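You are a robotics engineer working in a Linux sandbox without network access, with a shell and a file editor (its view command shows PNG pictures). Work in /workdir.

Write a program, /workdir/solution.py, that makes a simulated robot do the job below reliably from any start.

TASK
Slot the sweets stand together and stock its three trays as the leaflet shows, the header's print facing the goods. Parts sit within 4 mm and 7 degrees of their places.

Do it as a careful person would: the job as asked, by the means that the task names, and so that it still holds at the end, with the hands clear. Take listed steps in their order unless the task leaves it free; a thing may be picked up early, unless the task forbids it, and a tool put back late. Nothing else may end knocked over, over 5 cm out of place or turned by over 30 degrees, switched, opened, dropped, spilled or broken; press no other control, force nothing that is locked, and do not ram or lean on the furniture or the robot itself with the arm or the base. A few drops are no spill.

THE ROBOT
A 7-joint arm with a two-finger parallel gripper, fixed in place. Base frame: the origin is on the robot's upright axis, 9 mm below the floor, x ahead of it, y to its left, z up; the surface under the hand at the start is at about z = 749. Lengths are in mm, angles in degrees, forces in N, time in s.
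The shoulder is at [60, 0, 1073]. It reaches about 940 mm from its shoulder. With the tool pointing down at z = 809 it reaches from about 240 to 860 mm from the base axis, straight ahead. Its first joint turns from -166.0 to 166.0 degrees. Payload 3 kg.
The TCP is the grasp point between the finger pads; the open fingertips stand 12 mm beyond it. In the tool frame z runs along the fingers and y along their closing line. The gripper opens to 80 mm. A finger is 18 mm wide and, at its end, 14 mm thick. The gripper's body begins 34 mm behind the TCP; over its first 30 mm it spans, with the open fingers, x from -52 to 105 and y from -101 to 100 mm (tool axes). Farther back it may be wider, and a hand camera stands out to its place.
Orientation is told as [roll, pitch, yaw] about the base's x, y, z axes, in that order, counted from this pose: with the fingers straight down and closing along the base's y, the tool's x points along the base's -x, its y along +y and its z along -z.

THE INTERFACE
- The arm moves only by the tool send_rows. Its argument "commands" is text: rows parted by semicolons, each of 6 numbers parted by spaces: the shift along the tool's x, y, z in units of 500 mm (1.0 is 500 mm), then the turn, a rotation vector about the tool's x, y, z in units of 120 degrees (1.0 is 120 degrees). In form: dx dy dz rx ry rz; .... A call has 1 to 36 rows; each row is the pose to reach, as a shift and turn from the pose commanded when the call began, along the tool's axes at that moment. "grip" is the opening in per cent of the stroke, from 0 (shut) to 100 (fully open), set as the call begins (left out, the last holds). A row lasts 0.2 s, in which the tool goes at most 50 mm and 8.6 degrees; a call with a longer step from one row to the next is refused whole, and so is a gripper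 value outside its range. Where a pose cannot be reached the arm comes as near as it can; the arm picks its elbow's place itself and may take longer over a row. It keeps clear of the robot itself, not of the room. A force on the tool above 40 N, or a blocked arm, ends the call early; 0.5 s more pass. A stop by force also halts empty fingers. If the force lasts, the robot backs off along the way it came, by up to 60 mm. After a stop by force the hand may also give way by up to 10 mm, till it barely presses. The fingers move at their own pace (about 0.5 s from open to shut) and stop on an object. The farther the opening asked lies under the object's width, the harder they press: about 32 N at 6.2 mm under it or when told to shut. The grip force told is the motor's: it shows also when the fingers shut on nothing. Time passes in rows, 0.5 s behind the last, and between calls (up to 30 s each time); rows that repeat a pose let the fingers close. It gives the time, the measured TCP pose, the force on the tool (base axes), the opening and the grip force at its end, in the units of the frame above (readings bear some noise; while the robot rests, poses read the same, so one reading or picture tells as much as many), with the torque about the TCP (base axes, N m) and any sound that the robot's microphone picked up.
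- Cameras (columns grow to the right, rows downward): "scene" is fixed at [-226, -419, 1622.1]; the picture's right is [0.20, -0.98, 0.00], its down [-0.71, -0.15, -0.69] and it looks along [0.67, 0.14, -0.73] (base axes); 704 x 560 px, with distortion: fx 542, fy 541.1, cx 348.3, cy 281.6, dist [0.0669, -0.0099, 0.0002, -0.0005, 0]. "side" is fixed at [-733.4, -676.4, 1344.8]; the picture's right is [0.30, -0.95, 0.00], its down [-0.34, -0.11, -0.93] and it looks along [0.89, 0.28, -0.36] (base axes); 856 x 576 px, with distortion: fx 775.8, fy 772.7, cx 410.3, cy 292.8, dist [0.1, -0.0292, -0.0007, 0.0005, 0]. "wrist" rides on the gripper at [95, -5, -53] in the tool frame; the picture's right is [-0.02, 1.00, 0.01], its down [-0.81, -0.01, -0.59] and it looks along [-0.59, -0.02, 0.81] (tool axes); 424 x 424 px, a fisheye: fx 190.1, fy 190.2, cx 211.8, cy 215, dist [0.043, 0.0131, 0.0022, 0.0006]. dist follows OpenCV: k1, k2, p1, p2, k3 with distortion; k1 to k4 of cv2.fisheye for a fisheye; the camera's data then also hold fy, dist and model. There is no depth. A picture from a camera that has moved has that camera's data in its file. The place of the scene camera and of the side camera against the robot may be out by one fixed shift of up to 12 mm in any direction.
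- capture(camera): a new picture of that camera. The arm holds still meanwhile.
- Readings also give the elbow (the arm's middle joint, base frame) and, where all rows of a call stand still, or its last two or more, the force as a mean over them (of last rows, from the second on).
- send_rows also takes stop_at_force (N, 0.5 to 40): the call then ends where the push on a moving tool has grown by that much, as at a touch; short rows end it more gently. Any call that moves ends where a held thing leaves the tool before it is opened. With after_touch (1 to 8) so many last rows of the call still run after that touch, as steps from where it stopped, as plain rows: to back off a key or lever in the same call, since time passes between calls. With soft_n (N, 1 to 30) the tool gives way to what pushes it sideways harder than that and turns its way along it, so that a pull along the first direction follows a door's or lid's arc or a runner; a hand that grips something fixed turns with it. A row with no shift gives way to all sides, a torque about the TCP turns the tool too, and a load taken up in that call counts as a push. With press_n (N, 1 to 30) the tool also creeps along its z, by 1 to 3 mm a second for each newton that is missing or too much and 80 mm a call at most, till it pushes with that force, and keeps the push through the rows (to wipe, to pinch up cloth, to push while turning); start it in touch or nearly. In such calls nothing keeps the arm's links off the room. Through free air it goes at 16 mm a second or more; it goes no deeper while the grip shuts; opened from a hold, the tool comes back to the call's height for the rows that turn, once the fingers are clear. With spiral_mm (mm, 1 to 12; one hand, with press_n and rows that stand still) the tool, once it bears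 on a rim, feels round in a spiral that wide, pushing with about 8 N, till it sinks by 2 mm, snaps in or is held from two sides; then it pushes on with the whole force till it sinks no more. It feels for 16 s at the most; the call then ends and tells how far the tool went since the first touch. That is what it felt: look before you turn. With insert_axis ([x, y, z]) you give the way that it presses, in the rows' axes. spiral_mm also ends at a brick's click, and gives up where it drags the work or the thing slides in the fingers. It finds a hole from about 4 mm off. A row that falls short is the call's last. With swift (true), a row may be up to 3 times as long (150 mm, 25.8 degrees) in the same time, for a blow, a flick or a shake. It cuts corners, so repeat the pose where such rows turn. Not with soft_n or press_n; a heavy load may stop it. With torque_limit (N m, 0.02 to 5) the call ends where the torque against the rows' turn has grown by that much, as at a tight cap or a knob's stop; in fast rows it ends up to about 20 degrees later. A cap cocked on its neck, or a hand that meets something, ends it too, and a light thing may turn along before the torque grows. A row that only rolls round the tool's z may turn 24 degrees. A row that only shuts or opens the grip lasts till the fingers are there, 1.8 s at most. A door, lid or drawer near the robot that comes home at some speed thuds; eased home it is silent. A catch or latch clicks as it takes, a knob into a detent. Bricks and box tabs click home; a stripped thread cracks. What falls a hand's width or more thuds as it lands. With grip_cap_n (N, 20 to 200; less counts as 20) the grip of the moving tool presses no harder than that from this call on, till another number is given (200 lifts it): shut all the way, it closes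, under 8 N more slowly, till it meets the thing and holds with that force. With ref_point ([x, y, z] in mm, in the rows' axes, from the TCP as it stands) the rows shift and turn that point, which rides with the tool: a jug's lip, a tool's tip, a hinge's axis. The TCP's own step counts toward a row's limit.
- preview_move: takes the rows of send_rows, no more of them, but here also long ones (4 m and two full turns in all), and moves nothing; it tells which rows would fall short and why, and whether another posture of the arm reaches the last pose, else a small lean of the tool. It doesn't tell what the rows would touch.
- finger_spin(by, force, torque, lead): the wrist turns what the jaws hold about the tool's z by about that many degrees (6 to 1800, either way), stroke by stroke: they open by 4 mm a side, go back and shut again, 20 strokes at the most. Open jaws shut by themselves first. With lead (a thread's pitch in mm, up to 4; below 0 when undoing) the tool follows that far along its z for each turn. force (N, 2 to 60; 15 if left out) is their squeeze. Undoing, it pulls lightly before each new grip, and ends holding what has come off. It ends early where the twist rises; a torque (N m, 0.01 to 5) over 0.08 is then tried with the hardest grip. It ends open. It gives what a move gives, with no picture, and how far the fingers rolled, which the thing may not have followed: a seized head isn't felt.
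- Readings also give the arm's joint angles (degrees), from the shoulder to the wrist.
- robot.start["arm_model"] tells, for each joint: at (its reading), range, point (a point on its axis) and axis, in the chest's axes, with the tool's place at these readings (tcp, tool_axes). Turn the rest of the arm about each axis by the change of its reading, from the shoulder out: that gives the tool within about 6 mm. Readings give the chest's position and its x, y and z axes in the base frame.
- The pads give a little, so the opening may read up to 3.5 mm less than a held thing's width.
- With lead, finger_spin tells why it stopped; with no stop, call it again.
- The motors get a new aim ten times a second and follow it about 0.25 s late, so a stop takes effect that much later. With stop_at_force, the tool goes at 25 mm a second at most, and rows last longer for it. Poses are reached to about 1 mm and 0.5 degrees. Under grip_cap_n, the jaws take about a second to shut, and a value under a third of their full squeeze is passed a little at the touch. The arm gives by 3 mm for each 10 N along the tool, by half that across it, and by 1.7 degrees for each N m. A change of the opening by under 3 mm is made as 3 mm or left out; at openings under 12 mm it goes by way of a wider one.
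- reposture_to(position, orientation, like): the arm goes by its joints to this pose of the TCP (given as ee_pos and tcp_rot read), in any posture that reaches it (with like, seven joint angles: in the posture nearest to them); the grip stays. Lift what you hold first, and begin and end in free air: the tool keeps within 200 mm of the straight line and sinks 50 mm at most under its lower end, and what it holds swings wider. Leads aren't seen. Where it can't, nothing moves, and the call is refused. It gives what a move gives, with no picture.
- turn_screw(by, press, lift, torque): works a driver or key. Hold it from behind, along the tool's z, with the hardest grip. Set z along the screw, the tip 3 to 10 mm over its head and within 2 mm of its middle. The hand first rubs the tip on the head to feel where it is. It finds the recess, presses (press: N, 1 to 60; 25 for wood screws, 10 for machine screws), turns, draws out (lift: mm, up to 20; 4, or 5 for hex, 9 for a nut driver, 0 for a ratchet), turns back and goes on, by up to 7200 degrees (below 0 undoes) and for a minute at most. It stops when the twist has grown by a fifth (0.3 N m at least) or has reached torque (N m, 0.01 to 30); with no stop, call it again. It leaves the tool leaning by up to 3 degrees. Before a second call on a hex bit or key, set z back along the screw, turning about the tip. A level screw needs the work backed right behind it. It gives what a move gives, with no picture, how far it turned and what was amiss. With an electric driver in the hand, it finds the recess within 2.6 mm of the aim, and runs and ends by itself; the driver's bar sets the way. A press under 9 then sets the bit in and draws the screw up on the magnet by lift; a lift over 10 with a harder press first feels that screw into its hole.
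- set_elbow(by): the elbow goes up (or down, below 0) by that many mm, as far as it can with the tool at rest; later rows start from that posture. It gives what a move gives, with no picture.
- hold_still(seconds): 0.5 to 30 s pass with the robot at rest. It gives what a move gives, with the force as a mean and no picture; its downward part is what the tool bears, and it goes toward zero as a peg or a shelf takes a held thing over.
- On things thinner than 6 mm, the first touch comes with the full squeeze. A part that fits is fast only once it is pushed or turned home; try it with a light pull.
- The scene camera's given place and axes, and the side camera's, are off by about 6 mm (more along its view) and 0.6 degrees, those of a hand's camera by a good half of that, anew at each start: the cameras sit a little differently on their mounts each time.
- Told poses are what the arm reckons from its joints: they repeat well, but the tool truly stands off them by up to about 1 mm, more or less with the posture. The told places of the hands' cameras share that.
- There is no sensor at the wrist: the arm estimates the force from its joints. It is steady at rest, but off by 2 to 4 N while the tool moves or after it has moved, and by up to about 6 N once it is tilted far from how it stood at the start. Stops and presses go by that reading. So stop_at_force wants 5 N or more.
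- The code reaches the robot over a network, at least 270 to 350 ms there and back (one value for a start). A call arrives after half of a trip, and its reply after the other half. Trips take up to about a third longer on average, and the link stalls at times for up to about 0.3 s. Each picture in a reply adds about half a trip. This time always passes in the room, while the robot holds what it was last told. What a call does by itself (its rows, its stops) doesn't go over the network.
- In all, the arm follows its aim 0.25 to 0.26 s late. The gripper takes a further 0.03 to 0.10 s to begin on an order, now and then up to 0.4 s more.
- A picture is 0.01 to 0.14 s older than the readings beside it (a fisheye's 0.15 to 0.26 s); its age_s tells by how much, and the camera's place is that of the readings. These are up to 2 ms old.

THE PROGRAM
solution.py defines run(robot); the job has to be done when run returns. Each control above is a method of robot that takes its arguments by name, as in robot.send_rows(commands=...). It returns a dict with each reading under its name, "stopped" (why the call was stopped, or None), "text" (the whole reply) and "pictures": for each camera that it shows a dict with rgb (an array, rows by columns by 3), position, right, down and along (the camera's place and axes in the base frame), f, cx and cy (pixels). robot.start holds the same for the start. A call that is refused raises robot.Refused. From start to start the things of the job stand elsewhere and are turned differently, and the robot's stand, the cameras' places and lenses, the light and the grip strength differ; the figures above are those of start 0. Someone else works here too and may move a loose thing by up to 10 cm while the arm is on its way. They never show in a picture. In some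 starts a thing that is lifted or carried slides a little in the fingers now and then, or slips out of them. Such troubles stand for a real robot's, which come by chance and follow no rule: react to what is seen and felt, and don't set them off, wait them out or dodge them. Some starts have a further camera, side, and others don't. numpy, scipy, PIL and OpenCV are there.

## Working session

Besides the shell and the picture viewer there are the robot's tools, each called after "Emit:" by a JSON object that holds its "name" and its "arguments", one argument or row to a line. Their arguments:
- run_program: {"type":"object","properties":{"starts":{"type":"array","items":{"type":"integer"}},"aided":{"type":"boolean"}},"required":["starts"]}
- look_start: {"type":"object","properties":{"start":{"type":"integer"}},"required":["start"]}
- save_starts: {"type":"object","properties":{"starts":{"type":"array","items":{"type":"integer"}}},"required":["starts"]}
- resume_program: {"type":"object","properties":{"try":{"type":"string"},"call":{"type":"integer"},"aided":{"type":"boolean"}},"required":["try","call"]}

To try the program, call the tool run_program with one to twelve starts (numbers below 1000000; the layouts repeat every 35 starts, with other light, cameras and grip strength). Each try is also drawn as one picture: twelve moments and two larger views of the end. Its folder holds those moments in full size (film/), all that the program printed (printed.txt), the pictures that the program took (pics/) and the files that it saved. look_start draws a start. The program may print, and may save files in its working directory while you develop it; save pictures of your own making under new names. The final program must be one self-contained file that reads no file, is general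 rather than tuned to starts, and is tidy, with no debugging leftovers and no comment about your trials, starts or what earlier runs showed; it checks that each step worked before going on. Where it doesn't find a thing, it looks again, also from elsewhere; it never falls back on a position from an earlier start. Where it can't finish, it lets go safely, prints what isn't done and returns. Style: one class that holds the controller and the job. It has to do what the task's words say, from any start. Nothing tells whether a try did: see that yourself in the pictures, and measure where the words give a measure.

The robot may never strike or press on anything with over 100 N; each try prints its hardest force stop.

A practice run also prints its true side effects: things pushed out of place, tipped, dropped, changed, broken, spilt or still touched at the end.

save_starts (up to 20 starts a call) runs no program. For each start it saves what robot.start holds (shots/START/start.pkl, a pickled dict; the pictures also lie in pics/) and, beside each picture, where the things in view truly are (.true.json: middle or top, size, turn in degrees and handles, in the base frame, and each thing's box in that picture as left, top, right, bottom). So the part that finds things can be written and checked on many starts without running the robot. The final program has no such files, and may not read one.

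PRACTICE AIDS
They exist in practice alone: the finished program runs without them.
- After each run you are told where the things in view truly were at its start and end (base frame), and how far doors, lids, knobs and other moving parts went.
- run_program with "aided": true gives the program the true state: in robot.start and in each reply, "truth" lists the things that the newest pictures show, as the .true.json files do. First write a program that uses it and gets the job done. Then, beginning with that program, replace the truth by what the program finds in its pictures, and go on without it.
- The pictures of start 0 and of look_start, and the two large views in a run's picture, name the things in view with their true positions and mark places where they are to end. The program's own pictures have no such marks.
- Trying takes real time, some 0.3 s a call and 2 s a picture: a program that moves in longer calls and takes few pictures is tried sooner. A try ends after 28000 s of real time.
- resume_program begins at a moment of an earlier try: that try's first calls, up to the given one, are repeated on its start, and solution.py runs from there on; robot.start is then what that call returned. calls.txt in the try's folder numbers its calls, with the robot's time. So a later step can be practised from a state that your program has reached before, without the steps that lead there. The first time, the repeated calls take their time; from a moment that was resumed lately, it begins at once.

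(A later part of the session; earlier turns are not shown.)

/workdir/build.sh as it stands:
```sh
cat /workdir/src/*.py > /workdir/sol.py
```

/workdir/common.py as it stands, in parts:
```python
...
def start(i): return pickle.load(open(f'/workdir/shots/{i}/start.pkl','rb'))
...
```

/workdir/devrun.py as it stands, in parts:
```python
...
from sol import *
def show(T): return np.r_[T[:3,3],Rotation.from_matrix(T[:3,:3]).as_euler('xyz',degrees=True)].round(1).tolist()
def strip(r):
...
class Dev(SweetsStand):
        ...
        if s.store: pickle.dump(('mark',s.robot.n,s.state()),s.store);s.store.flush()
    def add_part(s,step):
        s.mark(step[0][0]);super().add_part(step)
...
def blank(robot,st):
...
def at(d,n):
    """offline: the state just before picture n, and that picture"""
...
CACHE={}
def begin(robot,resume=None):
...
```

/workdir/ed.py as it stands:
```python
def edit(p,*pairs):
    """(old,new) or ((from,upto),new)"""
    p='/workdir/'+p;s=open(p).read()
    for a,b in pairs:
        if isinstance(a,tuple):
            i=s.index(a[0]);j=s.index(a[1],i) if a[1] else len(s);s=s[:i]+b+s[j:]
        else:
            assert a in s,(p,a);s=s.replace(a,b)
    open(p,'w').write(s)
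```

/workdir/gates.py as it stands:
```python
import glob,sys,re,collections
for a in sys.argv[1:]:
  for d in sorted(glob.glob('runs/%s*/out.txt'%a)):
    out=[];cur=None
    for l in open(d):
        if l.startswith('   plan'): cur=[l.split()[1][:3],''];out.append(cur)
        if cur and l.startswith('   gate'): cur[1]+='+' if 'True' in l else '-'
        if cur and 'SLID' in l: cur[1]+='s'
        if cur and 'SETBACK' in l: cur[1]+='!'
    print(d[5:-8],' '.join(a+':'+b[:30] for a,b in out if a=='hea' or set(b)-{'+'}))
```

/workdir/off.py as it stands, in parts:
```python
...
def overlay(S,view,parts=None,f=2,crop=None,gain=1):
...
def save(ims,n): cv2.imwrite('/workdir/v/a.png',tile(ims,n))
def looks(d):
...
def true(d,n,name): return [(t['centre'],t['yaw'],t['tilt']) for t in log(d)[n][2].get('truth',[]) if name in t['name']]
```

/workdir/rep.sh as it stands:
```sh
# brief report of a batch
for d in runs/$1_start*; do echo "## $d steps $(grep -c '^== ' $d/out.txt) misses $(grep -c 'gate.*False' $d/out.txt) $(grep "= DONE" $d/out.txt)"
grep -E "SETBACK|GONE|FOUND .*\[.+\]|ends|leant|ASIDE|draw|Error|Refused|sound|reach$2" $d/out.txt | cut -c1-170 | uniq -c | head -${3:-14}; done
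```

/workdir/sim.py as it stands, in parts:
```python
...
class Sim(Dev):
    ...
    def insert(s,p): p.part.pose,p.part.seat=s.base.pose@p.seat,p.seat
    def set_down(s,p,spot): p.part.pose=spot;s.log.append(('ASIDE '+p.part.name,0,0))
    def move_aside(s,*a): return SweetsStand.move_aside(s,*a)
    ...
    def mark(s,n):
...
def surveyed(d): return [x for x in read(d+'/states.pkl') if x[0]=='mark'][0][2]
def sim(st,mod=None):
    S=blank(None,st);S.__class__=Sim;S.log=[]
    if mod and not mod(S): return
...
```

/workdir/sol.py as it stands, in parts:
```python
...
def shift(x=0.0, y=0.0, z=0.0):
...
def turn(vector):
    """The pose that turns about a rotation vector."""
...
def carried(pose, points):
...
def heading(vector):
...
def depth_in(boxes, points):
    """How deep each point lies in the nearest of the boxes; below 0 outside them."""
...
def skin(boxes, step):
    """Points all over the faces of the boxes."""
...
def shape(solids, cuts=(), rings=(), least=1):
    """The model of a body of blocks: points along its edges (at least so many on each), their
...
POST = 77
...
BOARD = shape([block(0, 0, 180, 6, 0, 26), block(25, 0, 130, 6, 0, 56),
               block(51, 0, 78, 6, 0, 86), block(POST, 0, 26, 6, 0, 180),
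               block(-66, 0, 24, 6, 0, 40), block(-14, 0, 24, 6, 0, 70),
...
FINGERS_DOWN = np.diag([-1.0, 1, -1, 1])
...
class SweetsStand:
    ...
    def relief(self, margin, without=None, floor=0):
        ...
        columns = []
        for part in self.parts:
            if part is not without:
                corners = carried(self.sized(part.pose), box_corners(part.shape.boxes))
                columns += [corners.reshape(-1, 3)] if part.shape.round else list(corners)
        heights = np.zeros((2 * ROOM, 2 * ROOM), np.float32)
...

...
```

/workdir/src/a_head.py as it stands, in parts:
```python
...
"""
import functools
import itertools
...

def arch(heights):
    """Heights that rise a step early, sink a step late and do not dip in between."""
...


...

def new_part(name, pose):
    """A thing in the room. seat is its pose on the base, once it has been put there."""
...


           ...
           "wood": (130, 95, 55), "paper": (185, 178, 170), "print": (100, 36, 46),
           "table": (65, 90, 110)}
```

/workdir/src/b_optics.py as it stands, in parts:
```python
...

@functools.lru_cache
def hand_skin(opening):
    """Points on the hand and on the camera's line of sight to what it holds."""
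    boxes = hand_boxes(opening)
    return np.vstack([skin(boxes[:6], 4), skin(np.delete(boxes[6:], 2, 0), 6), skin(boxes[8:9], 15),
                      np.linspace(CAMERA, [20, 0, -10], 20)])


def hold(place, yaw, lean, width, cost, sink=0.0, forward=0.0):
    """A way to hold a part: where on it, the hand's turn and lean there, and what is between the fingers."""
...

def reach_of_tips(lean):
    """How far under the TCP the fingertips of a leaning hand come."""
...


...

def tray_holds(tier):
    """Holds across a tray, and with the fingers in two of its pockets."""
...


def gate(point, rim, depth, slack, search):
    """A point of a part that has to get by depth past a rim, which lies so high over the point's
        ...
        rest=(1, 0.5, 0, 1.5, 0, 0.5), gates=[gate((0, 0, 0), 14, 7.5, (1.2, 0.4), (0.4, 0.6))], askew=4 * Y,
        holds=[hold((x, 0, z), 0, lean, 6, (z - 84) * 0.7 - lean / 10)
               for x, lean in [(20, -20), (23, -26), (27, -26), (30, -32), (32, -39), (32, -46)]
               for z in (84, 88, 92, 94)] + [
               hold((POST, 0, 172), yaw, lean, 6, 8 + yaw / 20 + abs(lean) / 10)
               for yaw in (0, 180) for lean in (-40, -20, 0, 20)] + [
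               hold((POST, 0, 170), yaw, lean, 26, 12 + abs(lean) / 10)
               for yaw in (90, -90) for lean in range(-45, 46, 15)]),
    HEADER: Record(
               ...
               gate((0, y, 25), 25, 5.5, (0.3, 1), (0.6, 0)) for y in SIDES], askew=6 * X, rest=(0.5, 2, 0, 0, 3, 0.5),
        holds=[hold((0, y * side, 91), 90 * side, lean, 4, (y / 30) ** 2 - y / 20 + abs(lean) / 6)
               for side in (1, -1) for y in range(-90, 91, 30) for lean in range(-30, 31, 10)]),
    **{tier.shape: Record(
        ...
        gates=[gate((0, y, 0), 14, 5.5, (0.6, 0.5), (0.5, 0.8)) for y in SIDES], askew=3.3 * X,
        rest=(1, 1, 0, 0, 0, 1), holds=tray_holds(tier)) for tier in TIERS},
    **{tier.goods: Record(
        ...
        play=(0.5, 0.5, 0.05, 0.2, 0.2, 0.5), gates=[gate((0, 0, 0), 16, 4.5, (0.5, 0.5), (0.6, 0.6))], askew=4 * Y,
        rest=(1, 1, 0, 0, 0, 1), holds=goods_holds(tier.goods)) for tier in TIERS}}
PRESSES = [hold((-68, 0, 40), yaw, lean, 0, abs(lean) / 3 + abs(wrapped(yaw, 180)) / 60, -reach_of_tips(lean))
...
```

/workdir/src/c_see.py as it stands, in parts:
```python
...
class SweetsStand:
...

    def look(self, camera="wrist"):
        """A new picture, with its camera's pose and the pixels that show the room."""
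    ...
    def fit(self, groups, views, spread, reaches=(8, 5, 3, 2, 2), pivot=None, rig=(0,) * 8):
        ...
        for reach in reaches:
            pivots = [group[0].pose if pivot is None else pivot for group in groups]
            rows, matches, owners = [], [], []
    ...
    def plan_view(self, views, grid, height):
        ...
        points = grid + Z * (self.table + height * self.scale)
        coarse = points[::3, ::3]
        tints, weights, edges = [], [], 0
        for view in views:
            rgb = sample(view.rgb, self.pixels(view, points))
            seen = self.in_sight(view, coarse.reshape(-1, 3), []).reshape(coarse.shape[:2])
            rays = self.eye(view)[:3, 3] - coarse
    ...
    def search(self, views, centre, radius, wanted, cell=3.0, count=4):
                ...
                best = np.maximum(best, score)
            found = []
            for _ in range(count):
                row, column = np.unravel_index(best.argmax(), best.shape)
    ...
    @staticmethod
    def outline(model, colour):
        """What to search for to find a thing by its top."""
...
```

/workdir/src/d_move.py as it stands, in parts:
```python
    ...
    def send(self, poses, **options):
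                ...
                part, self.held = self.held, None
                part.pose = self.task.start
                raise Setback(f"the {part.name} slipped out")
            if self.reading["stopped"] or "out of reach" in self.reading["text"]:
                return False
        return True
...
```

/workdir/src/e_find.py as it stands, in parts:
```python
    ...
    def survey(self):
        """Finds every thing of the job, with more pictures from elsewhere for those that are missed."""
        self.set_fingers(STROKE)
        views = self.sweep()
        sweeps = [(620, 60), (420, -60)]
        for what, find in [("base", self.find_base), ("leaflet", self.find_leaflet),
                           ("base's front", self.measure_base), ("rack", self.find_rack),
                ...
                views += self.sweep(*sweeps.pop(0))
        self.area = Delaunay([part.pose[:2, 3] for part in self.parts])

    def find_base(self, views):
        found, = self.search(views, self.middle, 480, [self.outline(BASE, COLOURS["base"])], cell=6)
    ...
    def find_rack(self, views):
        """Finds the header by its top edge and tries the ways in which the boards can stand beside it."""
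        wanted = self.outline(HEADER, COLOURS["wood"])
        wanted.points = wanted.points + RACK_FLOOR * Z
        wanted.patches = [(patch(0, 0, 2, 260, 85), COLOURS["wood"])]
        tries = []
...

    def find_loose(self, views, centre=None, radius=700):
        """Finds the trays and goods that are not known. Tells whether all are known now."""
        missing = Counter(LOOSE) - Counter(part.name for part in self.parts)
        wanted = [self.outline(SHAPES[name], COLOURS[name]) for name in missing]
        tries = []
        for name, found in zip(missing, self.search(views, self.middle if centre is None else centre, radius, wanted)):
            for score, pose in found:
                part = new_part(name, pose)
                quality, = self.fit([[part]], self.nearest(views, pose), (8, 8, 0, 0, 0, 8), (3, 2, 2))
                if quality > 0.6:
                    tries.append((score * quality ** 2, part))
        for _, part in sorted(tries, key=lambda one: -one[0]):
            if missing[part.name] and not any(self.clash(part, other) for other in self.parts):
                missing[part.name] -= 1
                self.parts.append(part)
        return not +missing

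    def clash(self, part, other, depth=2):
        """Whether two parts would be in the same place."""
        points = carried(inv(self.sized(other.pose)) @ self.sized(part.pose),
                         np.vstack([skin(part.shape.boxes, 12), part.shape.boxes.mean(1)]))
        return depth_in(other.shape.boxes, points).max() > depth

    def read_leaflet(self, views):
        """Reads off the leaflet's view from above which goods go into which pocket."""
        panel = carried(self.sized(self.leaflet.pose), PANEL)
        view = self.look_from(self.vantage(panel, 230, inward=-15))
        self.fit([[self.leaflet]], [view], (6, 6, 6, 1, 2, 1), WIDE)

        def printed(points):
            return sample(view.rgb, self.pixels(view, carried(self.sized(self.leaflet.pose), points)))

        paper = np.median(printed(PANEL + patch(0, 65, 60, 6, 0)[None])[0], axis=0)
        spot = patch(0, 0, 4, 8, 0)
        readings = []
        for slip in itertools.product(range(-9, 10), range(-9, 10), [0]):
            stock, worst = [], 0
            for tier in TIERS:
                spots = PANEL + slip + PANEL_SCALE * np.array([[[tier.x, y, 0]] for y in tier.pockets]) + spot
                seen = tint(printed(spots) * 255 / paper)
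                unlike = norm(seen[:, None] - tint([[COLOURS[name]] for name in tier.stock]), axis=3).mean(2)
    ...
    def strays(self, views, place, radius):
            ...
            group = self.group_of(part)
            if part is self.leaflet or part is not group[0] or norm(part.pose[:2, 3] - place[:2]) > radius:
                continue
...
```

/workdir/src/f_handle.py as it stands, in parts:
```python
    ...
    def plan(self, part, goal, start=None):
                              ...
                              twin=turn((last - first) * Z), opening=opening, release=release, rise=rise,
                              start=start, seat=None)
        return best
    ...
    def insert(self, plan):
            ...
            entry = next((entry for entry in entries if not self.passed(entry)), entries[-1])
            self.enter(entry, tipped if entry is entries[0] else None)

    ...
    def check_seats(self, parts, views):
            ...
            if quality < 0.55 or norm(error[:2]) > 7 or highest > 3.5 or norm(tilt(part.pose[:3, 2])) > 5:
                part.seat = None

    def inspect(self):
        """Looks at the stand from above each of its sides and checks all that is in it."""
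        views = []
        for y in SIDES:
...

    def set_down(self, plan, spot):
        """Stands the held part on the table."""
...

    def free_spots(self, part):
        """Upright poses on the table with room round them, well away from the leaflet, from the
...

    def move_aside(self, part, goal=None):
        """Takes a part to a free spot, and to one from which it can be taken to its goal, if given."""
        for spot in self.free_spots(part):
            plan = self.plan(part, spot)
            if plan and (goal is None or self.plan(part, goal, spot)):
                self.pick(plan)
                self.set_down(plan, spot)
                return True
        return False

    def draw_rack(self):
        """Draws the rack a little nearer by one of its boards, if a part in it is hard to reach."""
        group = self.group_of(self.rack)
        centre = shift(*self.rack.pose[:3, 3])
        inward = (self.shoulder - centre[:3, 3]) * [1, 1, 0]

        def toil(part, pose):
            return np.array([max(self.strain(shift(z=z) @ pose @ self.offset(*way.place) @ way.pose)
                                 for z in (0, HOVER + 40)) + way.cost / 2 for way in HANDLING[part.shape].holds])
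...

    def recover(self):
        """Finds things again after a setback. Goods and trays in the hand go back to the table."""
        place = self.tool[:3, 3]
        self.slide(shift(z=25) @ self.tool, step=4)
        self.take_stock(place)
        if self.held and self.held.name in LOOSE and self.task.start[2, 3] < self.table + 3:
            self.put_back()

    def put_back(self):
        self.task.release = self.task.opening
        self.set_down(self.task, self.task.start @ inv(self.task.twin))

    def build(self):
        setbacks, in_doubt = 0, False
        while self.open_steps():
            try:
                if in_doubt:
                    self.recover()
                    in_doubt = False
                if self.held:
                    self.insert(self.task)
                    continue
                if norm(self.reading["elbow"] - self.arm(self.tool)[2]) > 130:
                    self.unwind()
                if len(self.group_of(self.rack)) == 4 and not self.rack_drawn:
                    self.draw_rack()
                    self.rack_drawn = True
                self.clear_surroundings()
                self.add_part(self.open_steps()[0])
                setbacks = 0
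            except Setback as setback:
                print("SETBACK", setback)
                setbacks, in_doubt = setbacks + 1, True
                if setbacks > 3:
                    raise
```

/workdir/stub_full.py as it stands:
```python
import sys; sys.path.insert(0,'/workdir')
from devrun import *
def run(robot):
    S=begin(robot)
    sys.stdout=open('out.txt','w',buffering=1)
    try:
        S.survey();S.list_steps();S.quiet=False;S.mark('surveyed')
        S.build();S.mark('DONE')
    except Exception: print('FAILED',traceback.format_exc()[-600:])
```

```bash
cd /workdir && python3 - <<'E'
from ed import edit
edit('src/b_optics.py',
('''def reach_of_tips(lean):''','''def usable(model, holds):
    """Those of the holds in which the part is clear of the hand's body and well clear of its camera."""
    def gaps(way):
        points = carried(inv(shift(*way.place) @ way.pose), skin(model.boxes, 8))
        return -depth_in(hand_boxes(0)[6:], points).max(), norm(points - CAMERA, axis=1).min()

    return [way for way in holds if np.greater(gaps(way), (4, 22)).all()]


def reach_of_tips(lean):'''),
('''        holds=[hold((x, 0, z), 0, lean, 6, (z - 84) * 0.7 - lean / 10)
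               for x, lean in [(20, -20), (23, -26), (27, -26), (30, -32), (32, -39), (32, -46)]
               for z in (84, 88, 92, 94)] + [
               hold((POST, 0, 172), yaw, lean, 6, 8 + yaw / 20 + abs(lean) / 10)
               for yaw in (0, 180) for lean in (-40, -20, 0, 20)] + [
               hold((POST, 0, 170), yaw, lean, 26, 12 + abs(lean) / 10)
               for yaw in (90, -90) for lean in range(-45, 46, 15)]),''','''        holds=usable(BOARD, board_holds())),'''),
('''        holds=[hold((0, y * side, 91), 90 * side, lean, 4, (y / 30) ** 2 - y / 20 + abs(lean) / 6)
               for side in (1, -1) for y in range(-90, 91, 30) for lean in range(-30, 31, 10)]),''','''        holds=usable(HEADER, header_holds())),'''),
('holds=tray_holds(tier))','holds=usable(tier.shape, tray_holds(tier)))'),
('''def gate(point''','''def board_holds():
    """Holds by the faces of the highest tab and of the post, and across the post."""
    return [hold((x, 0, z), 0, lean, 6, (z - 84) * 0.7 - lean / 10)
            for x, lean in [(20, -20), (23, -26), (27, -26), (30, -32), (32, -39), (32, -46)]
            for z in (84, 88, 92, 94)] + [
            hold((POST, 0, 172), yaw, lean, 6, 8 + yaw / 20 + abs(lean) / 10)
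            for yaw in (0, 180) for lean in (-40, -20, 0, 20)] + [
            hold((POST, 0, 170), yaw, lean, 26, 12 + abs(lean) / 10)
            for yaw in (90, -90) for lean in range(-45, 46, 15)]


def header_holds():
    """Holds by the top edge; the best ones show the camera the far end."""
    return [hold((0, y * side, 91), 90 * side, lean, 4, (y / 30) ** 2 - y / 20 + abs(lean) / 6)
            for side in (1, -1) for y in range(-90, 91, 30) for lean in (-30, -20, -12, 0, 10, 20, 26)]


def gate(point'''))
edit('src/f_handle.py',
('self.enter(entry, tipped if entry is entries[0] else None)','self.enter(entry, None if entry in entries[1:][-1:] else tipped)'),
('''                part.seat = None

    def inspect''','''                part.seat = None
            else:
                part.pose = fits[0][1]

    def inspect'''))
edit('src/e_find.py',('if part is self.leaflet or part is not group[0] or','if part in (self.leaflet, self.held, *group[1:]) or'))
E
sh build.sh; python3 sim.py '019*' '018_start4' '018_start9' '018_start12' '016_start5' '016_start7'
cat > t1.py <<'E'
from off import *
ims=[]
for d,c,a in(('019_start13',(700,212),357),('019_start14',(581,63),268)):
    for n in [n for n in looks(d) if n>a][:3]:
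        S,v=at(d,n);x,y=S.pixels(v,np.array([[*c,S.table+15]]))[0].astype(int).clip(45,379)
        ims.append(overlay(S,v,[],f=4,crop=(x-45,y-45,x+45,y+45)))
save(ims,3)
E
python3 t1.py
```

```text
   draw [-31. -26.   0.   0.   0. -22.] 49.365516572701154 inf
runs/019_start10 ok [('side board', 28), ('DRAW', 0)]
   draw [  0.   0.   0.   0.   0. -16.] 45.7390245631882 inf
SETBACK cannot get hold of the header
runs/019_start11 FAIL [('DRAW', 0), ('ASIDE mint pack', 0)]
runs/019_start13 ok []
runs/019_start14 ok []
runs/019_start15 ok [('ASIDE rose pack', 0), ('ASIDE lemon pack', 0)]
runs/019_start8 ok [('ASIDE rose pack', 0)]
runs/018_start4 ok [('ASIDE rose pack', 0)]
   draw [-13. -38.   0.   0.   0.  -8.] 32.177253999690876 inf
runs/018_start9 ok [('DRAW', 0), ('ASIDE mint pack', 0)]
runs/018_start12 ok [('ASIDE pistachio pack', 0)]
runs/016_start5 ok [('mint pack', 29), ('ASIDE pistachio pack', 0)]
runs/016_start7 ok [('ASIDE mint pack', 0)]
```

View /workdir/v/a.png

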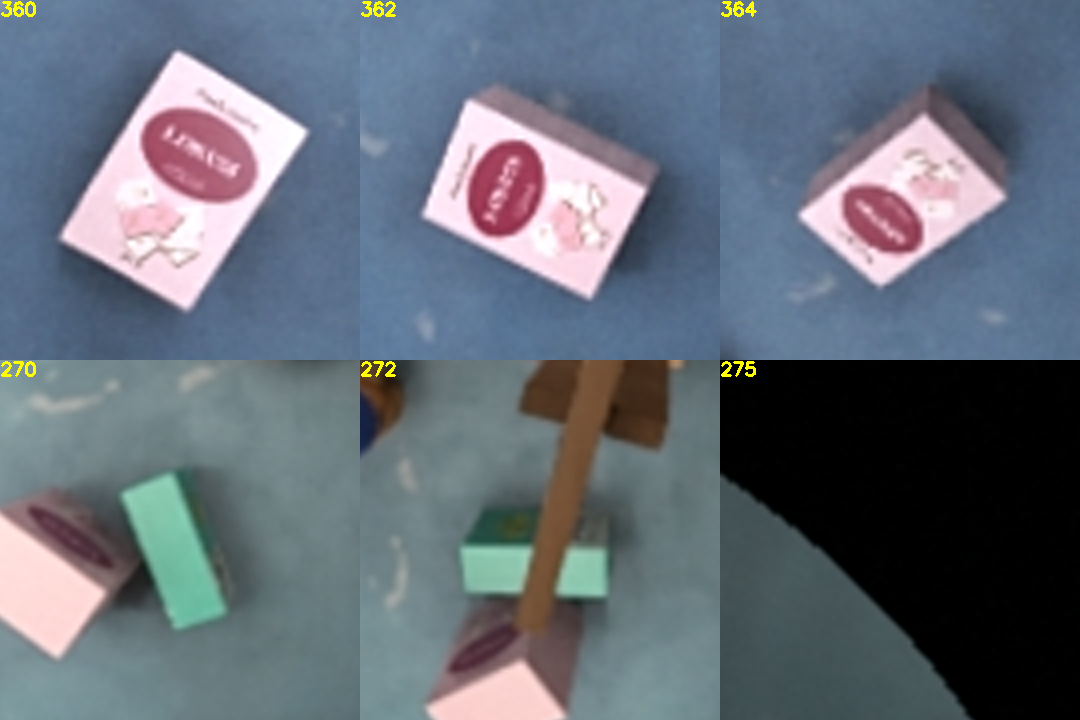

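```bash
cd /workdir && cat > t1.py <<'E'
from off import *
rows=[]
for d in('019_start13','019_start8'):
    L=[n for n in looks(d) if n<150]
    S=at(d,40)[0];V=[at(d,n)[1] for n in L if n<28]
    row=[]
    for name in dict.fromkeys(GOODS):
        for side in (1,-1):
            best=[]
            for p in S.spare(name):
                sx,sy,sz=p.shape.size
                for v in V:
                    T=S.sized(p.pose)
                    if p.shape.round: T=T@turn(Z*(heading(carried(inv(T),S.eye(v)[:3,3]))+90-90*side))
                    yy,zz=np.meshgrid(np.linspace(-.5,.5,60)*sy*side,np.linspace(1,0,90)*sz)
                    xx=side*(np.sqrt((sx*sx/4-yy**2).clip(0)) if p.shape.round else sx/2+0*yy)*1.03
                    P=carried(T,np.stack([xx,yy,zz],-1))
                    seen=S.in_sight(v,P[::6,10:-10:6].reshape(-1,3),[q for q in S.parts if q is not p or not p.shape.round]).mean()
                    px=S.pixels(v,P);area=cv2.contourArea(px[[0,0,-1,-1],[0,-1,-1,0]].astype(np.float32))
                    best.append((area*(seen>.95),sample(v.rgb,px)))
            best.sort(key=lambda x:-x[0]);row.append(best[int(side<0 and p.shape.round)][1])
    rows.append(np.hstack(row))
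cv2.imwrite('v/a.png',np.vstack(rows)[...,::-1]*1.4)
E
python3 t1.py
```

```text
[ WARN:0@2.443] global loadsave.cpp:1063 imwrite_ Unsupported depth image for selected encoder is fallbacked to CV_8U.
```

View /workdir/v/a.png

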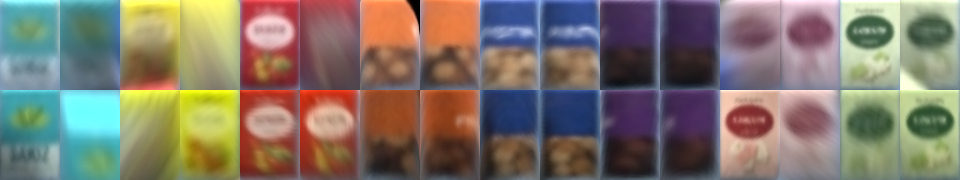

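```bash
cd /workdir && python3 - <<'E'
from ed import edit
edit('src/a_head.py',
('''def arch(heights):''','''def upright(pose):
    return pose[2, 2] > 0.9


def levelled(pose):
    """The pose itself if it is upright, else a level one in its place with x the way it has fallen."""
    return pose if upright(pose) else shift(*pose[:3, 3]) @ turn(heading(pose[:3, 2]) * Z)


def arch(heights):'''),
('''def new_part(name, pose):''','''@functools.lru_cache
def falls(model):
    """The ways in which goods can lie on the table: their pose there and the block that they look like."""
    depth, width, height = model.size
    return [(shift(-height / 2, 0, thick / 2) @ turn(90 * Y) @ turn(yaw * Z), shape([block(0, 0, height, wide, 0, thick)]))
            for yaw, wide, thick in [(0, width, depth), (90, depth, width)][:1 if model.round else 2]]


def new_part(name, pose):'''),
('''           "table": (65, 90, 110)}
''','''           "table": (65, 90, 110)}
# The share of its height at which the print on goods is least like their own colour.
MARKS = {name: 0.66 if name in ("cherry pack", "rose pack", "pistachio pack") else 0.2 for name in GOODS}
'''))
edit('src/b_optics.py',
('''def tray_holds(tier):''','''def lying_holds(model):
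    """Holds from above for goods that have fallen over."""
    holds = []
    for (pose, body), yaw, lean in itertools.product(falls(model), range(0, 360, 90), (0, -16, 16, -32, 32)):
        way = hold(model.size * Z / 2, yaw, lean, body.size[0 if yaw % 180 else 1], 15 + yaw % 180 / 15 + abs(lean) / 10,
                   min(24 - body.size[2] / 2, body.size[2] / 2 - 4) - reach_of_tips(lean))
        way.pose = turn(-amount(pose)[3:]) @ way.pose
        holds.append(way)
    return holds


def tray_holds(tier):'''),
('holds=goods_holds(tier.goods))','holds=goods_holds(tier.goods) + lying_holds(tier.goods))'))
edit('src/c_see.py',('pivots = [group[0].pose if pivot is None','pivots = [levelled(group[0].pose) if pivot is None'))
edit('src/e_find.py',
(('    def find_loose(','    def clash('),'''    def find_loose(self, views, centre=None, radius=700):
        """Finds the trays and goods that are not known. Tells whether all are known now."""
        centre = self.middle if centre is None else centre
        missing = Counter(LOOSE) - Counter(part.name for part in self.parts)
        for levels in ([], [0], [20, 50, 80, 110]):
            ways = [(name, np.eye(4), SHAPES[name], 0) for name in +missing]
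            ways += [(name, pose, body, level) for name in +missing if name in GOODS
                     for pose, body in falls(SHAPES[name]) for level in levels]
            wanted = [self.outline(body, COLOURS[name], level) for name, _, body, level in ways]
            tries = []
            for (name, pose, _, level), found in zip(ways, self.search(views, centre, radius, wanted)):
                for score, spot in found:
                    part = new_part(name, spot @ self.offset(*pose[:3, 3] + level * Z) @ turn(amount(pose)[3:]))
                    tries.append((score, self.settle(part, self.nearest(views, spot)), part))
            for score, quality, part in sorted(tries, key=lambda one: -one[0] * one[1] ** 2):
                print("   cand", len(levels), part.name, round(score, 2), round(quality, 2), part.pose[:3, 3].round(), part.pose[2, :3].round(2))
                if quality > 0.6 and missing[part.name] and not any(self.clash(part, other) for other in self.parts):
                    missing[part.name] -= 1
                    self.parts.append(part)
        return not +missing

    def settle(self, part, views):
        """Fits a thing that the search has turned up. What has fallen over may lean on something."""
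        quality, = self.fit([[part]], views, (8, 8, 0, 0, 0, 8), (3, 2, 2))
        if not upright(part.pose):
            flat = quality, part.pose
            leaning = self.fit([[part]], views, (8,) * 6)[0] - 0.1, part.pose
            quality, part.pose = max(flat, leaning, key=lambda one: one[0])
        return quality

    def find_top(self, part):
        """Looks at lying goods from both sides to tell by their print which end is their top."""
        depth, width, height = part.shape.size
        middle = carried(self.sized(part.pose), height / 2 * Z)
        views = [self.look_from(self.vantage(middle, 220, *how)) for how in [(0, 0, 20), (80, 20), (-80, -20)]]
        self.fit([[part]], views, (2,) * 6, NEAR)
        band = np.linspace([depth / 2 + 0.3, -width / 4, 0], [depth / 2 + 0.3, width / 4, 0], 9) * [1, not part.shape.round, 1]
        band = np.vstack([carried(turn(a * Z), band) for a in HANDLING[part.shape].twins])
        marked, plain = [norm(self.colours(views, part, band + share * height * Z) - tint(COLOURS[part.name]), axis=1)
                         for share in (MARKS[part.name], 1 - MARKS[part.name])]
        print("   top", marked.mean().round(2), plain.mean().round(2), len(marked))
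        if len(marked) and len(plain) and marked.mean() < plain.mean():
            part.pose = part.pose @ self.offset(z=height) @ turn(180 * X)

'''))
edit('src/c_see.py',
(('    def outline(model, colour):',None),'''    def outline(model, colour, level=0):
        """What to search for to find a thing by its top, when it stands so high over the table."""
        top = (model.points[:, 2] > model.size[2] - 0.1) & (abs(model.ways[:, 2]) < 0.1)
        step = 180 if model.round else np.clip(600 / model.size[:2].max(), 2.5, 12)
        return Record(points=model.points[top] + level * Z, ways=model.ways[top],
                      patches=[(top_face(model) + level * Z, colour)], yaws=np.arange(0, 180, step))
'''))
edit('src/e_find.py',('''        wanted = self.outline(HEADER, COLOURS["wood"])
        wanted.points = wanted.points + RACK_FLOOR * Z
''','''        wanted = self.outline(HEADER, COLOURS["wood"], RACK_FLOOR)
'''))
E
sh build.sh
cat > t1.py <<'E'
from off import *
for d,c,a,name in(('019_start13',(700,212),357,'rose'),('019_start14',(581,63),268,'mint')):
    N=[n for n in looks(d) if n>a][:3];V=[at(d,n)[1] for n in N];S=at(d,N[0])[0]
    p=min((p for p in S.parts if name in p.name),key=lambda p:norm(p.pose[:2,3]-c));S.parts.remove(p)
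    t=time.time();S.find_loose(V,np.array([*c,0]),300);print(time.time()-t,true(d,N[0],name))
E
python3 t1.py | grep -v " 0.0[0-9]* 0\.[0-9]* \["
```

```text
   cand 0 rose pack 0.67 0.97 [703.  25. 742.] [0. 0. 1.]
   cand 0 rose pack 0.57 0.98 [521. 168. 742.] [0. 0. 1.]
   cand 0 rose pack 0.51 0.95 [544. 250. 742.] [0. 0. 1.]
   cand 0 rose pack 0.37 0.3 [680.  64. 742.] [0. 0. 1.]
   cand 1 rose pack 0.69 0.99 [698. 176. 757.] [-1.  0.  0.]
   cand 1 rose pack 0.67 0.97 [703.  25. 742.] [0. 0. 1.]
   cand 1 rose pack 0.57 0.98 [521. 168. 742.] [0. 0. 1.]
   cand 1 rose pack 0.51 0.95 [544. 250. 742.] [0. 0. 1.]
   cand 1 rose pack 0.4 0.75 [728. -24. 766.] [0. 1. 0.]
   cand 1 rose pack 0.26 0.62 [700. 198. 757.] [-1.  0.  0.]
   cand 1 rose pack 0.26 0.55 [670. 440. 741.] [-0.94  0.01  0.35]
   cand 1 rose pack 0.34 0.48 [990. 193. 775.] [-0.25  0.92 -0.3 ]
   cand 1 rose pack 0.35 0.43 [718. -12. 765.] [ 0.03  0.97 -0.23]
   cand 1 rose pack 0.38 0.4 [741. -60. 753.] [-1.    0.    0.01]
   cand 1 rose pack 0.37 0.38 [928. 185. 766.] [0. 1. 0.]
   cand 1 rose pack 0.37 0.3 [680.  64. 742.] [0. 0. 1.]
FOUND True [('rose pack', [697.7, 176.3, 756.9, -83.9, 90.0, 0.0])]
1.1654033660888672 [([700.0, 212.0, 758.0], 174.0, 90)]
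   cand 0 mint pack 0.17 0.34 [568.  66. 743.] [0. 0. 1.]
   cand 0 mint pack 0.1 0.22 [ 792. -158.  743.] [0. 0. 1.]
   cand 0 mint pack 0.12 0.18 [ 813. -141.  743.] [0. 0. 1.]
   cand 0 mint pack 0.1 0.15 [ 854. -120.  743.] [0. 0. 1.]
   cand 1 mint pack 0.33 0.89 [555.  50. 762.] [0. 1. 0.]
   cand 1 mint pack 0.12 0.65 [552.  56. 768.] [-0.99 -0.1  -0.  ]
   cand 1 mint pack 0.12 0.51 [534.  41. 762.] [0. 1. 0.]
   cand 1 mint pack 0.17 0.34 [568.  66. 743.] [0. 0. 1.]
   cand 1 mint pack 0.1 0.28 [ 824. -193.  754.] [-1.  0.  0.]
   cand 1 mint pack 0.12 0.23 [ 796. -191.  762.] [0. 1. 0.]
   cand 1 mint pack 0.12 0.22 [ 813. -179.  762.] [0. 1. 0.]
   cand 1 mint pack 0.1 0.22 [ 792. -158.  743.] [0. 0. 1.]
   cand 1 mint pack 0.12 0.18 [ 813. -141.  743.] [0. 0. 1.]
   cand 1 mint pack 0.1 0.15 [ 854. -120.  743.] [0. 0. 1.]
FOUND True [('mint pack', [555.2, 50.3, 762.2, 90.0, 0.0, 115.2])]
1.0238661766052246 [([402.0, 348.0, 807.0], -80.0, 0), ([581.0, 63.0, 764.0], 125.0, 90)]/workdir/t1.py:5: UserWarning: Gimbal lock detected. Setting third angle to zero since it is not possible to uniquely determine all angles.
  t=time.time();S.find_loose(V,np.array([*c,0]),300);print(time.time()-t,true(d,N[0],name))
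```

```bash
cd /workdir && python3 - <<'E'
from ed import edit
edit('src/c_see.py',('''            found = []
            for _ in range(count):''','''            for part in self.parts:
                best[norm(grid[..., :2] - part.pose[:2, 3], axis=2) < 20 * (part.name in GOODS)] = 0
            found = []
            for _ in range(count):'''))
edit('devrun.py',("def show(T):","import warnings;warnings.filterwarnings('ignore',message='Gimbal')\ndef show(T):"))
E
sh build.sh
cat > t1.py <<'E'
from off import *
import contextlib
for d in sorted(glob.glob('runs/019*'))+['runs/018_start4','runs/018_start9','runs/018_start12','runs/016_start5','runs/016_start7']:
    d=d[5:];N=[n for n in looks(d) if n<26];V=[at(d,n)[1] for n in N];S=at(d,27)[0]
    old=[p for p in S.parts if p.name in LOOSE];S.parts=[p for p in S.parts if p.name not in LOOSE];T=[];f=S.settle
    def settle(p,v): q=f(p,v);T.append((q,p));return q
    S.settle=settle
    with contextlib.redirect_stdout(io.StringIO()): S.find_loose(V)
    tr=sorted(round(q,2) for q,p in T if p in S.parts)
    fl=[]
    # false ones: pretend one more of each kind is missing
    import sol;L=sol.LOOSE;sol.LOOSE=L+list(set(GOODS));T.clear();n=len(S.parts);t=time.time()
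    with contextlib.redirect_stdout(io.StringIO()) as o: S.find_loose(V)
    sol.LOOSE=L
    sc={(round(q,2),p.name):p for q,p in T if p in S.parts}
    print(d,np.array(tr[:4]),round(time.time()-t),[l[7:] for l in o.getvalue().split('\n') if 'cand' in l and (float(l.split()[5]),' '.join(l.split()[2:4])) in sc])
E
python3 t1.py
```

```text
Still running in the background as job /tmp/bash_jobs.1000/45b93021331e (pid 5555).
```

```bash
cd /workdir && cat /tmp/bash_jobs.1000/45b93021331e/stdout; top -bn1 | head -9 | tail -6; sleep 200; cat /tmp/bash_jobs.1000/45b93021331e/stdout | cut -c1-600
```

```text
MiB Mem :   3984.7 total,   2958.9 free,   1007.3 used,    247.7 buff/cache     
MiB Swap:      0.0 total,      0.0 free,      0.0 used.   2977.4 avail Mem 

  PID USER      PR  NI    VIRT    RES    SHR S  %CPU  %MEM     TIME+ COMMAND
 5561 agent     20   0 1224432 758856  59460 R  99.2  18.6  19:54.69 python3.13
  442 root      20   0   20372  14704   5520 S   5.0   0.4   1:20.36 python3.13
019_start10 [0.81 0.89 0.9  0.9 ] 74 [' 0 rose pack 0.29 0.8 [972.  96. 736.] [0. 0. 1.]', ' 1 pistachio pack 0.25 0.66 [ 932. -162.  764.] [-0.88 -0.48  0.  ]']
019_start11 [0.83 0.89 0.9  0.9 ] 116 [' 4 rose pack 0.29 0.74 [695. 660. 798.] [-0.98  0.   -0.18]', ' 4 lemon pack 0.03 0.74 [840. 459. 783.] [-0.98  0.2  -0.06]']
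019_start13 [0.8  0.8  0.87 0.87] 62 [' 0 rose pack 0.28 0.68 [866. 283. 742.] [0. 0. 1.]', ' 0 raisin tube 0.07 0.77 [756. 428. 742.] [0. 0. 1.]', ' 0 lemon pack 0.05 0.6 [568.  86. 742.] [0. 0. 1.]', ' 1 pistachio pack 0.23 0.67 [948. 175. 761.] [-0.25  0.96 -0.08]']
019_start14 [0.76 0.83 0.87 0.89] 75 [' 0 rose pack 0.25 0.71 [845. 367. 743.] [0. 0. 1.]', ' 0 lemon pack 0.04 0.75 [934. 133. 743.] [0. 0. 1.]', ' 1 cherry pack 0.1 0.65 [1150. -367.  762.] [0. 1. 0.]', ' 4 pistachio pack 0.26 0.61 [817. 379. 836.] [-1.  0.  0.]']
019_start15 [0.78 0.81 0.83 0.84] 108 [' 4 pistachio pack 0.28 0.81 [884. 443. 819.] [-1.   -0.08 -0.04]', ' 4 rose pack 0.21 0.72 [995. 307. 843.] [-0.97  0.09 -0.22]']
019_start8 [0.83 0.88 0.89 0.91] 107 [' 4 rose pack 0.26 0.75 [ 930. -370.  833.] [-1.  0.  0.]', ' 4 pistachio pack 0.28 0.62 [1040. -535.  872.] [0. 1. 0.]']
018_start4 [0.85 0.86 0.88 0.88] 106 [' 0 raisin tube 0.05 0.76 [757. 578. 746.] [0. 0. 1.]', ' 4 rose pack 0.24 0.62 [739. 513. 759.] [-0.8  -0.27  0.53]']
018_start9 [0.83 0.84 0.85 0.87] 111 [' 4 rose pack 0.31 0.66 [1052.  640.  787.] [-0.13  0.99  0.01]', ' 4 hazelnut tube 0.14 0.73 [928. 234. 778.] [-1.  0.  0.]']
018_start12 [0.79 0.84 0.9  0.9 ] 112 [' 4 pistachio pack 0.29 0.75 [995. 160. 779.] [ 0.11  0.98 -0.14]', ' 4 rose pack 0.33 0.62 [1194. -338.  818.] [ 0.22  0.98 -0.01]', ' 4 cherry pack 0.17 0.64 [1085. -301.  869.] [0. 1. 0.]']
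016_start5 [0.73 0.74 0.74 0.77] 110 [' 0 hazelnut tube 0.03 0.62 [ 645. -408.  737.] [0. 0. 1.]', ' 1 pistachio pack 0.26 0.61 [597. 325. 741.] [-1.   -0.    0.04]', ' 4 pistachio pack 0.27 0.61 [ 792. -149.  755.] [-1.    0.04  0.  ]']
016_start7 [0.74 0.84 0.87 0.87] 102 [' 0 pistachio pack 0.29 0.83 [884. 153. 748.] [0. 0. 1.]', ' 4 rose pack 0.22 0.68 [921. -73. 831.] [-0.99 -0.01 -0.16]']
```

```bash
cd /workdir && python3 - <<'E'
from ed import edit
edit('src/c_see.py',('seen = self.in_sight(view, coarse.reshape(-1, 3), []).reshape','seen = self.in_sight(view, coarse.reshape(-1, 3), screens).reshape'),
('''        coarse = points[::3, ::3]
''','''        coarse = points[::3, ::3]
        screens = [part for part in self.parts if part is self.leaflet]
'''))
edit('src/e_find.py',
(('    def find_loose(','    def settle('),'''    def find_loose(self, views, centre=None, radius=700):
        """Finds the trays and goods that are not known: upright, then lying on the table, then lying
        on the stand. Tells whether all are known now."""
        table, stand = (self.middle if centre is None else centre, radius), (self.base.pose[:3, 3], 180)
        missing = Counter(LOOSE) - Counter(part.name for part in self.parts)
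        for region, levels, least in [(table, [], 0.8), (table, [0], 0.62), (stand, [20, 50, 80, 110], 0.7)]:
            ways = [(name, np.eye(4), SHAPES[name], 0) for name in +missing]
            ways += [(name, pose, body, level) for name in +missing if name in GOODS
                     for pose, body in falls(SHAPES[name]) for level in levels]
            wanted = [self.outline(body, COLOURS[name], level) for name, _, body, level in ways]
            tries = []
            for (name, pose, _, level), found in zip(ways, self.search(views, *region, wanted)):
                for score, spot in found:
                    if score > 0.12:
                        part = new_part(name, spot @ self.offset(*pose[:3, 3] + level * Z) @ turn(amount(pose)[3:]))
                        tries.append((score, self.settle(part, self.nearest(views, spot)), part))
            for score, quality, part in sorted(tries, key=lambda one: -one[0] * one[1] ** 2):
                if quality > least and missing[part.name] and not any(self.clash(part, other) for other in self.parts):
                    print("   cand", len(levels), part.name, round(score, 2), round(quality, 2), part.pose[:3, 3].round(), part.pose[2, :3].round(2))
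                    missing[part.name] -= 1
                    self.parts.append(part)
        return not +missing

'''))
E
sh build.sh
cat > t1.py <<'E'
from off import *
import contextlib,sol
for d in sys.argv[1:]:
    N=[n for n in looks(d) if n<26];V=[at(d,n)[1] for n in N];S=at(d,27)[0];CACHE.clear()
    S.parts=[p for p in S.parts if p.name not in LOOSE];t=time.time()
    with contextlib.redirect_stdout(io.StringIO()) as o: ok=S.find_loose(V)
    tr=sorted(l.split()[4:6]+l.split()[2:3] for l in o.getvalue().split('\n') if 'cand' in l)[:3];t1=time.time()-t
    L=sol.LOOSE;sol.LOOSE=L+['rose pack','pistachio pack','cherry pack'];t=time.time()
    with contextlib.redirect_stdout(io.StringIO()) as o: S.find_loose(V)
    sol.LOOSE=L
    print(d,ok,*map(' '.join,tr),round(t1),round(time.time()-t),[l[7:] for l in o.getvalue().split('\n') if 'cand' in l],flush=True)
E
python3 t1.py 019_start10 019_start13 019_start14 018_start12 & python3 t1.py 016_start5 016_start7 019_start15 018_start9; wait
```

```text
019_start10 True 0.48 0.93 brown 0.55 0.81 cherry 0.59 0.96 black 12 19 []
016_start5 True 0.45 0.83 cherry 0.48 0.91 brown 0.5 0.87 peanut 23 20 []
016_start7 True 0.46 0.87 raisin 0.49 0.91 black 0.55 0.91 peanut 16 17 []
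019_start13 True 0.47 0.87 peanut 0.5 0.97 brown 0.57 0.9 peanut 21 27 []
019_start15 True 0.42 0.94 black 0.47 0.94 peanut 0.51 0.92 brown 15 16 []
019_start14 True 0.52 0.97 lemon 0.55 0.8 pistachio 0.56 0.95 raisin 17 17 []
018_start9 True 0.37 0.92 peanut 0.39 0.97 lemon 0.46 0.95 black 12 20 []
018_start12 True 0.5 0.84 lemon 0.52 0.95 raisin 0.59 0.97 mint 15 18 []
```

```bash
cd /workdir && python3 - <<'E'
from ed import edit
edit('src/d_move.py',('''                part.pose = self.task.start
''','''                part.pose = self.task.start
                if part.name in LOOSE:
                    self.parts.remove(part)
'''))
edit('src/e_find.py',('''        self.set_fingers(STROKE)
        views = self.sweep()
''','''        self.set_fingers(STROKE)
        views = self.sweep()
        self.parts = []
'''),
('''        self.area = Delaunay([part.pose[:2, 3] for part in self.parts])
''','''        self.area = Delaunay([part.pose[:2, 3] for part in self.parts])
        self.list_steps()
'''),
('''                    self.parts.append(part)
        return not +missing''','''                    self.parts.append(part)
        for part in self.parts[known:]:
            if not upright(part.pose):
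                self.find_top(part)
        return not +missing'''),
('''        missing = Counter(LOOSE) - Counter(part.name for part in self.parts)
''','''        missing, known = Counter(LOOSE) - Counter(part.name for part in self.parts), len(self.parts)
'''),
('''                    print("   cand", len(levels), part.name, round(score, 2), round(quality, 2), part.pose[:3, 3].round(), part.pose[2, :3].round(2))
''',''))
edit('src/f_handle.py',
('start=start, seat=None)','start=start, goal=goal, seat=None)'),
(('    def set_down(','    def free_spots('),'''    def set_down(self, plan):
        """Puts the held part on the table."""
        def over(height):
            return shift(z=plan.rise + height) @ plan.goal @ plan.twin @ inv(self.held.pose) @ self.tool

        self.travel(over(20))
        self.sight_held(self.look())
        self.slide(over(15), over(-3), step=2, stop_at_force=8)
        self.release(plan.release)
        plan.part.pose = plan.goal @ plan.twin

'''),
(('    def move_aside(','    def draw_rack('),'''    def move_aside(self, part, goal=None):
        """Stands a part on a free spot, and on one from which it can be taken to its goal, if given.
        What lies so that the hand cannot stand it up is first laid down another way round."""
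        spots = self.free_spots(part)
        stages = [(spot, goal) for spot in spots]
        if not upright(part.pose):
            fall = max((pose @ turn(a * Z) for pose, _ in falls(part.shape) for a in (0, 180)),
                       key=lambda pose: pose[2, :3] @ part.pose[2, :3])
            stages += [(spot @ turn(a * Z) @ self.scaled(fall), spot @ turn(heading(fall[:2, 1]) * Z - 90 * Z))
                       for spot in spots for a in (0, 180)]
        for spot, after in stages:
            if (after is None or self.plan(part, after, spot)) and (plan := self.plan(part, spot)):
                self.pick(plan)
                self.set_down(plan)
                return True
        return False

'''),
(('    def recover(',None),'''    def recover(self):
        """Finds things again after a setback, and puts down what the hand still holds."""
        place = self.tool[:3, 3]
        self.slide(shift(z=25) @ self.tool, step=4)
        self.take_stock(place)
        if self.held and self.task.seat is None:
            self.set_down(self.task)
        elif self.held and self.held.name in LOOSE and self.task.start[2, 3] < self.table + 3:
            self.put_back()
        elif self.held:
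            self.insert(self.task)

    def put_back(self):
        plan = self.task
        plan.goal, plan.release, plan.rise = plan.start @ inv(plan.twin), plan.opening, 0
        self.set_down(plan)

    def advance(self):
        """Does the next piece of the job."""
        if norm(self.reading["elbow"] - self.arm(self.tool)[2]) > 130:
            self.unwind()
        if not self.steps:
            self.survey()
        if len(self.group_of(self.rack)) == 4 and not self.rack_drawn:
            self.draw_rack()
            self.rack_drawn = True
        self.clear_surroundings()
        self.add_part(self.open_steps()[0])

    def build(self):
        """Goes on till all is in its place, or till many tries in a row have brought nothing."""
        most, tries, work = 0, 0, self.advance
        while (self.open_steps() or not self.steps) and tries < 10:
            try:
                work()
                work = self.advance
            except (Setback, self.robot.Refused) as setback:
                print(f"Setback: {setback}")
                work = self.recover if self.steps else self.advance
            most, tries = (len(self.stand()), 0) if len(self.stand()) > most else (most, tries + 1)

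    def leave(self):
        """Empties the hand and takes it clear of the work."""
        for work in (lambda: self.held and self.put_back(),
                     lambda: self.held and self.release(self.task.opening),
                     lambda: self.travel(self.rest_pose())):
            with contextlib.suppress(Setback, self.robot.Refused):
                work()

    def run(self):
        try:
            self.build()
        finally:
            self.leave()
            left = [name for step in self.open_steps() for name, _ in step] if self.steps else ["everything"]
            print("Not done: " + ", ".join(left) if left else "The stand is built and stocked.")


def run(robot):
    SweetsStand(robot).run()
'''))
edit('src/a_head.py',('import functools','import contextlib\nimport functools'))
edit('src/c_see.py',('''    def look(self, camera''','''    def scaled(self, pose):
        """A pose whose shift is given in lengths of the drawing."""
        return shift(*(self.scale - 1) * pose[:3, 3]) @ pose

    def look(self, camera'''))
edit('src/e_find.py',('spot @ self.offset(*pose[:3, 3] + level * Z) @ turn(amount(pose)[3:])','spot @ self.scaled(shift(z=level) @ pose)'))
edit('sim.py',('def set_down(s,p,spot): p.part.pose=spot','def set_down(s,p): p.part.pose=p.goal'),('S=blank(None,st)','S=blank(Replay,st)'))
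edit('devrun.py',("    def add_part(s,step):","    def survey(s):\n        super().survey();s.quiet=False;s.mark('surveyed')\n    def add_part(s,step):"))
open('stub_full.py','w').write('''import sys; sys.path.insert(0,'/workdir')
from devrun import *
def run(robot):
    S=begin(robot)
    sys.stdout=open('out.txt','w',buffering=1)
    try:
        S.run();S.mark('END')
    except Exception: print('FAILED',traceback.format_exc()[-900:])
''')
edit('rep.sh',('grep "= DONE"','grep -E "= END|Not done|stocked"'),('SETBACK','Setback'))
edit('gates.py',('SETBACK','Setback'))
E
sh build.sh
cat > t1.py <<'E'
from sim import *
r,l,S=sim(surveyed('runs/019_start11'))
p=S.spare('header')[0];goal=S.base.pose@S.open_steps()[0][0][1];print(show(p.pose),show(goal),show(S.leaflet.pose))
R=[S.relief(m,p) for m in(1,3,7)]
for w in header_holds():
    h=S.offset(*w.place)@w.pose
    a,b=[min(99,max(S.strain(T@h),S.strain(shift(z=65)@T@h))) for T in(p.pose,goal)]
    if a<99: print(w.place[1],show(w.pose@FINGERS_DOWN)[4:],any((w.pose==u.pose).all() and w.place==u.place for u in HANDLING[HEADER].holds),round(a),round(b),S.access(R,p.pose@h,4,[18])[0],S.stance(p.pose@h).round())
E
python3 t1.py
```

```text
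   draw [  0.   0.   0.   0.   0. -16.] 45.7390245631882 inf
Setback: cannot get hold of the header
[284.8, 835.7, 736.3, 0.0, 0.0, -150.4] [454.3, 591.2, 863.5, 0.0, 0.0, 48.7] [721.5, 537.0, 736.4, -1.8, -61.6, 49.6]
90 [-30.0, -90.0] True 3 12 inf [ 805.   70. -247.   23.  -20.   49.]
90 [-20.0, -90.0] True 2 7 inf [ 805.   70. -247.   15.  -13.   49.]
90 [-12.0, -90.0] True 2 5 inf [ 805.   70. -247.    9.   -8.   49.]
60 [-30.0, -90.0] True 3 10 inf [ 824.   72. -247.   22.  -20.   48.]
60 [-20.0, -90.0] True 3 6 inf [ 824.   72. -247.   15.  -13.   48.]
30 [-30.0, -90.0] False 4 9 7.693947988851891 [ 845.   74. -247.   22.  -21.   46.]
```

```bash
cd /workdir && cat > t1.py <<'E'
from sim import *
r,l,S=sim(surveyed('runs/019_start11'))
p=S.spare('header')[0]
R=S.relief(1,p)
for w in HANDLING[HEADER].holds:
    T=p.pose@S.offset(*w.place)@w.pose
    if S.strain(T)<99:
        P=S.bulk(T,22);c,r=(P[:,:2]+ROOM+.5).astype(int).T;o=R.heights[r,c]-P[:,2]+S.table+1;k=o.argmax()
        print(w.place[1],show(w.pose@FINGERS_DOWN)[4:],o[k].round(),carried(inv(T),P[k]).round(),P[k].round(),R.heights[r[k],c[k]].round(), round(S.strain(T)),S.strain(shift(z=65)@T))
print([(q.name,q.pose[:2,3].round()) for q in S.parts if norm((q.pose-p.pose)[:2,3])<330])
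print(show(S.base.pose))
E
python3 t1.py
```

```text
   draw [  0.   0.   0.   0.   0. -16.] 45.7390245631882 inf
Setback: cannot get hold of the header
90 [-30.0, -90.0] 91.0 [ 87.  21. -47.] [359. 662. 823.] 181.0 3 2.966672230845208
90 [-20.0, -90.0] 73.0 [ 87.  16. -47.] [363. 666. 840.] 181.0 2 2.0743072788340577
90 [-12.0, -90.0] 60.0 [ 87.  10. -47.] [367. 671. 854.] 181.0 2 1.863678007215456
60 [-30.0, -90.0] 102.0 [110.   5. -47.] [368. 678. 812.] 181.0 3 2.9202991279992867
60 [-20.0, -90.0] 81.0 [110.   5. -47.] [369. 678. 833.] 181.0 3 2.4514867599998897
[('base', array([404., 534.])), ('rack', array([254., 818.])), ('header', array([285., 836.])), ('side board', array([314., 613.])), ('brown tray', array([429., 562.]))]
[404.2, 534.1, 731.4, 0.0, 0.0, 48.7]
```

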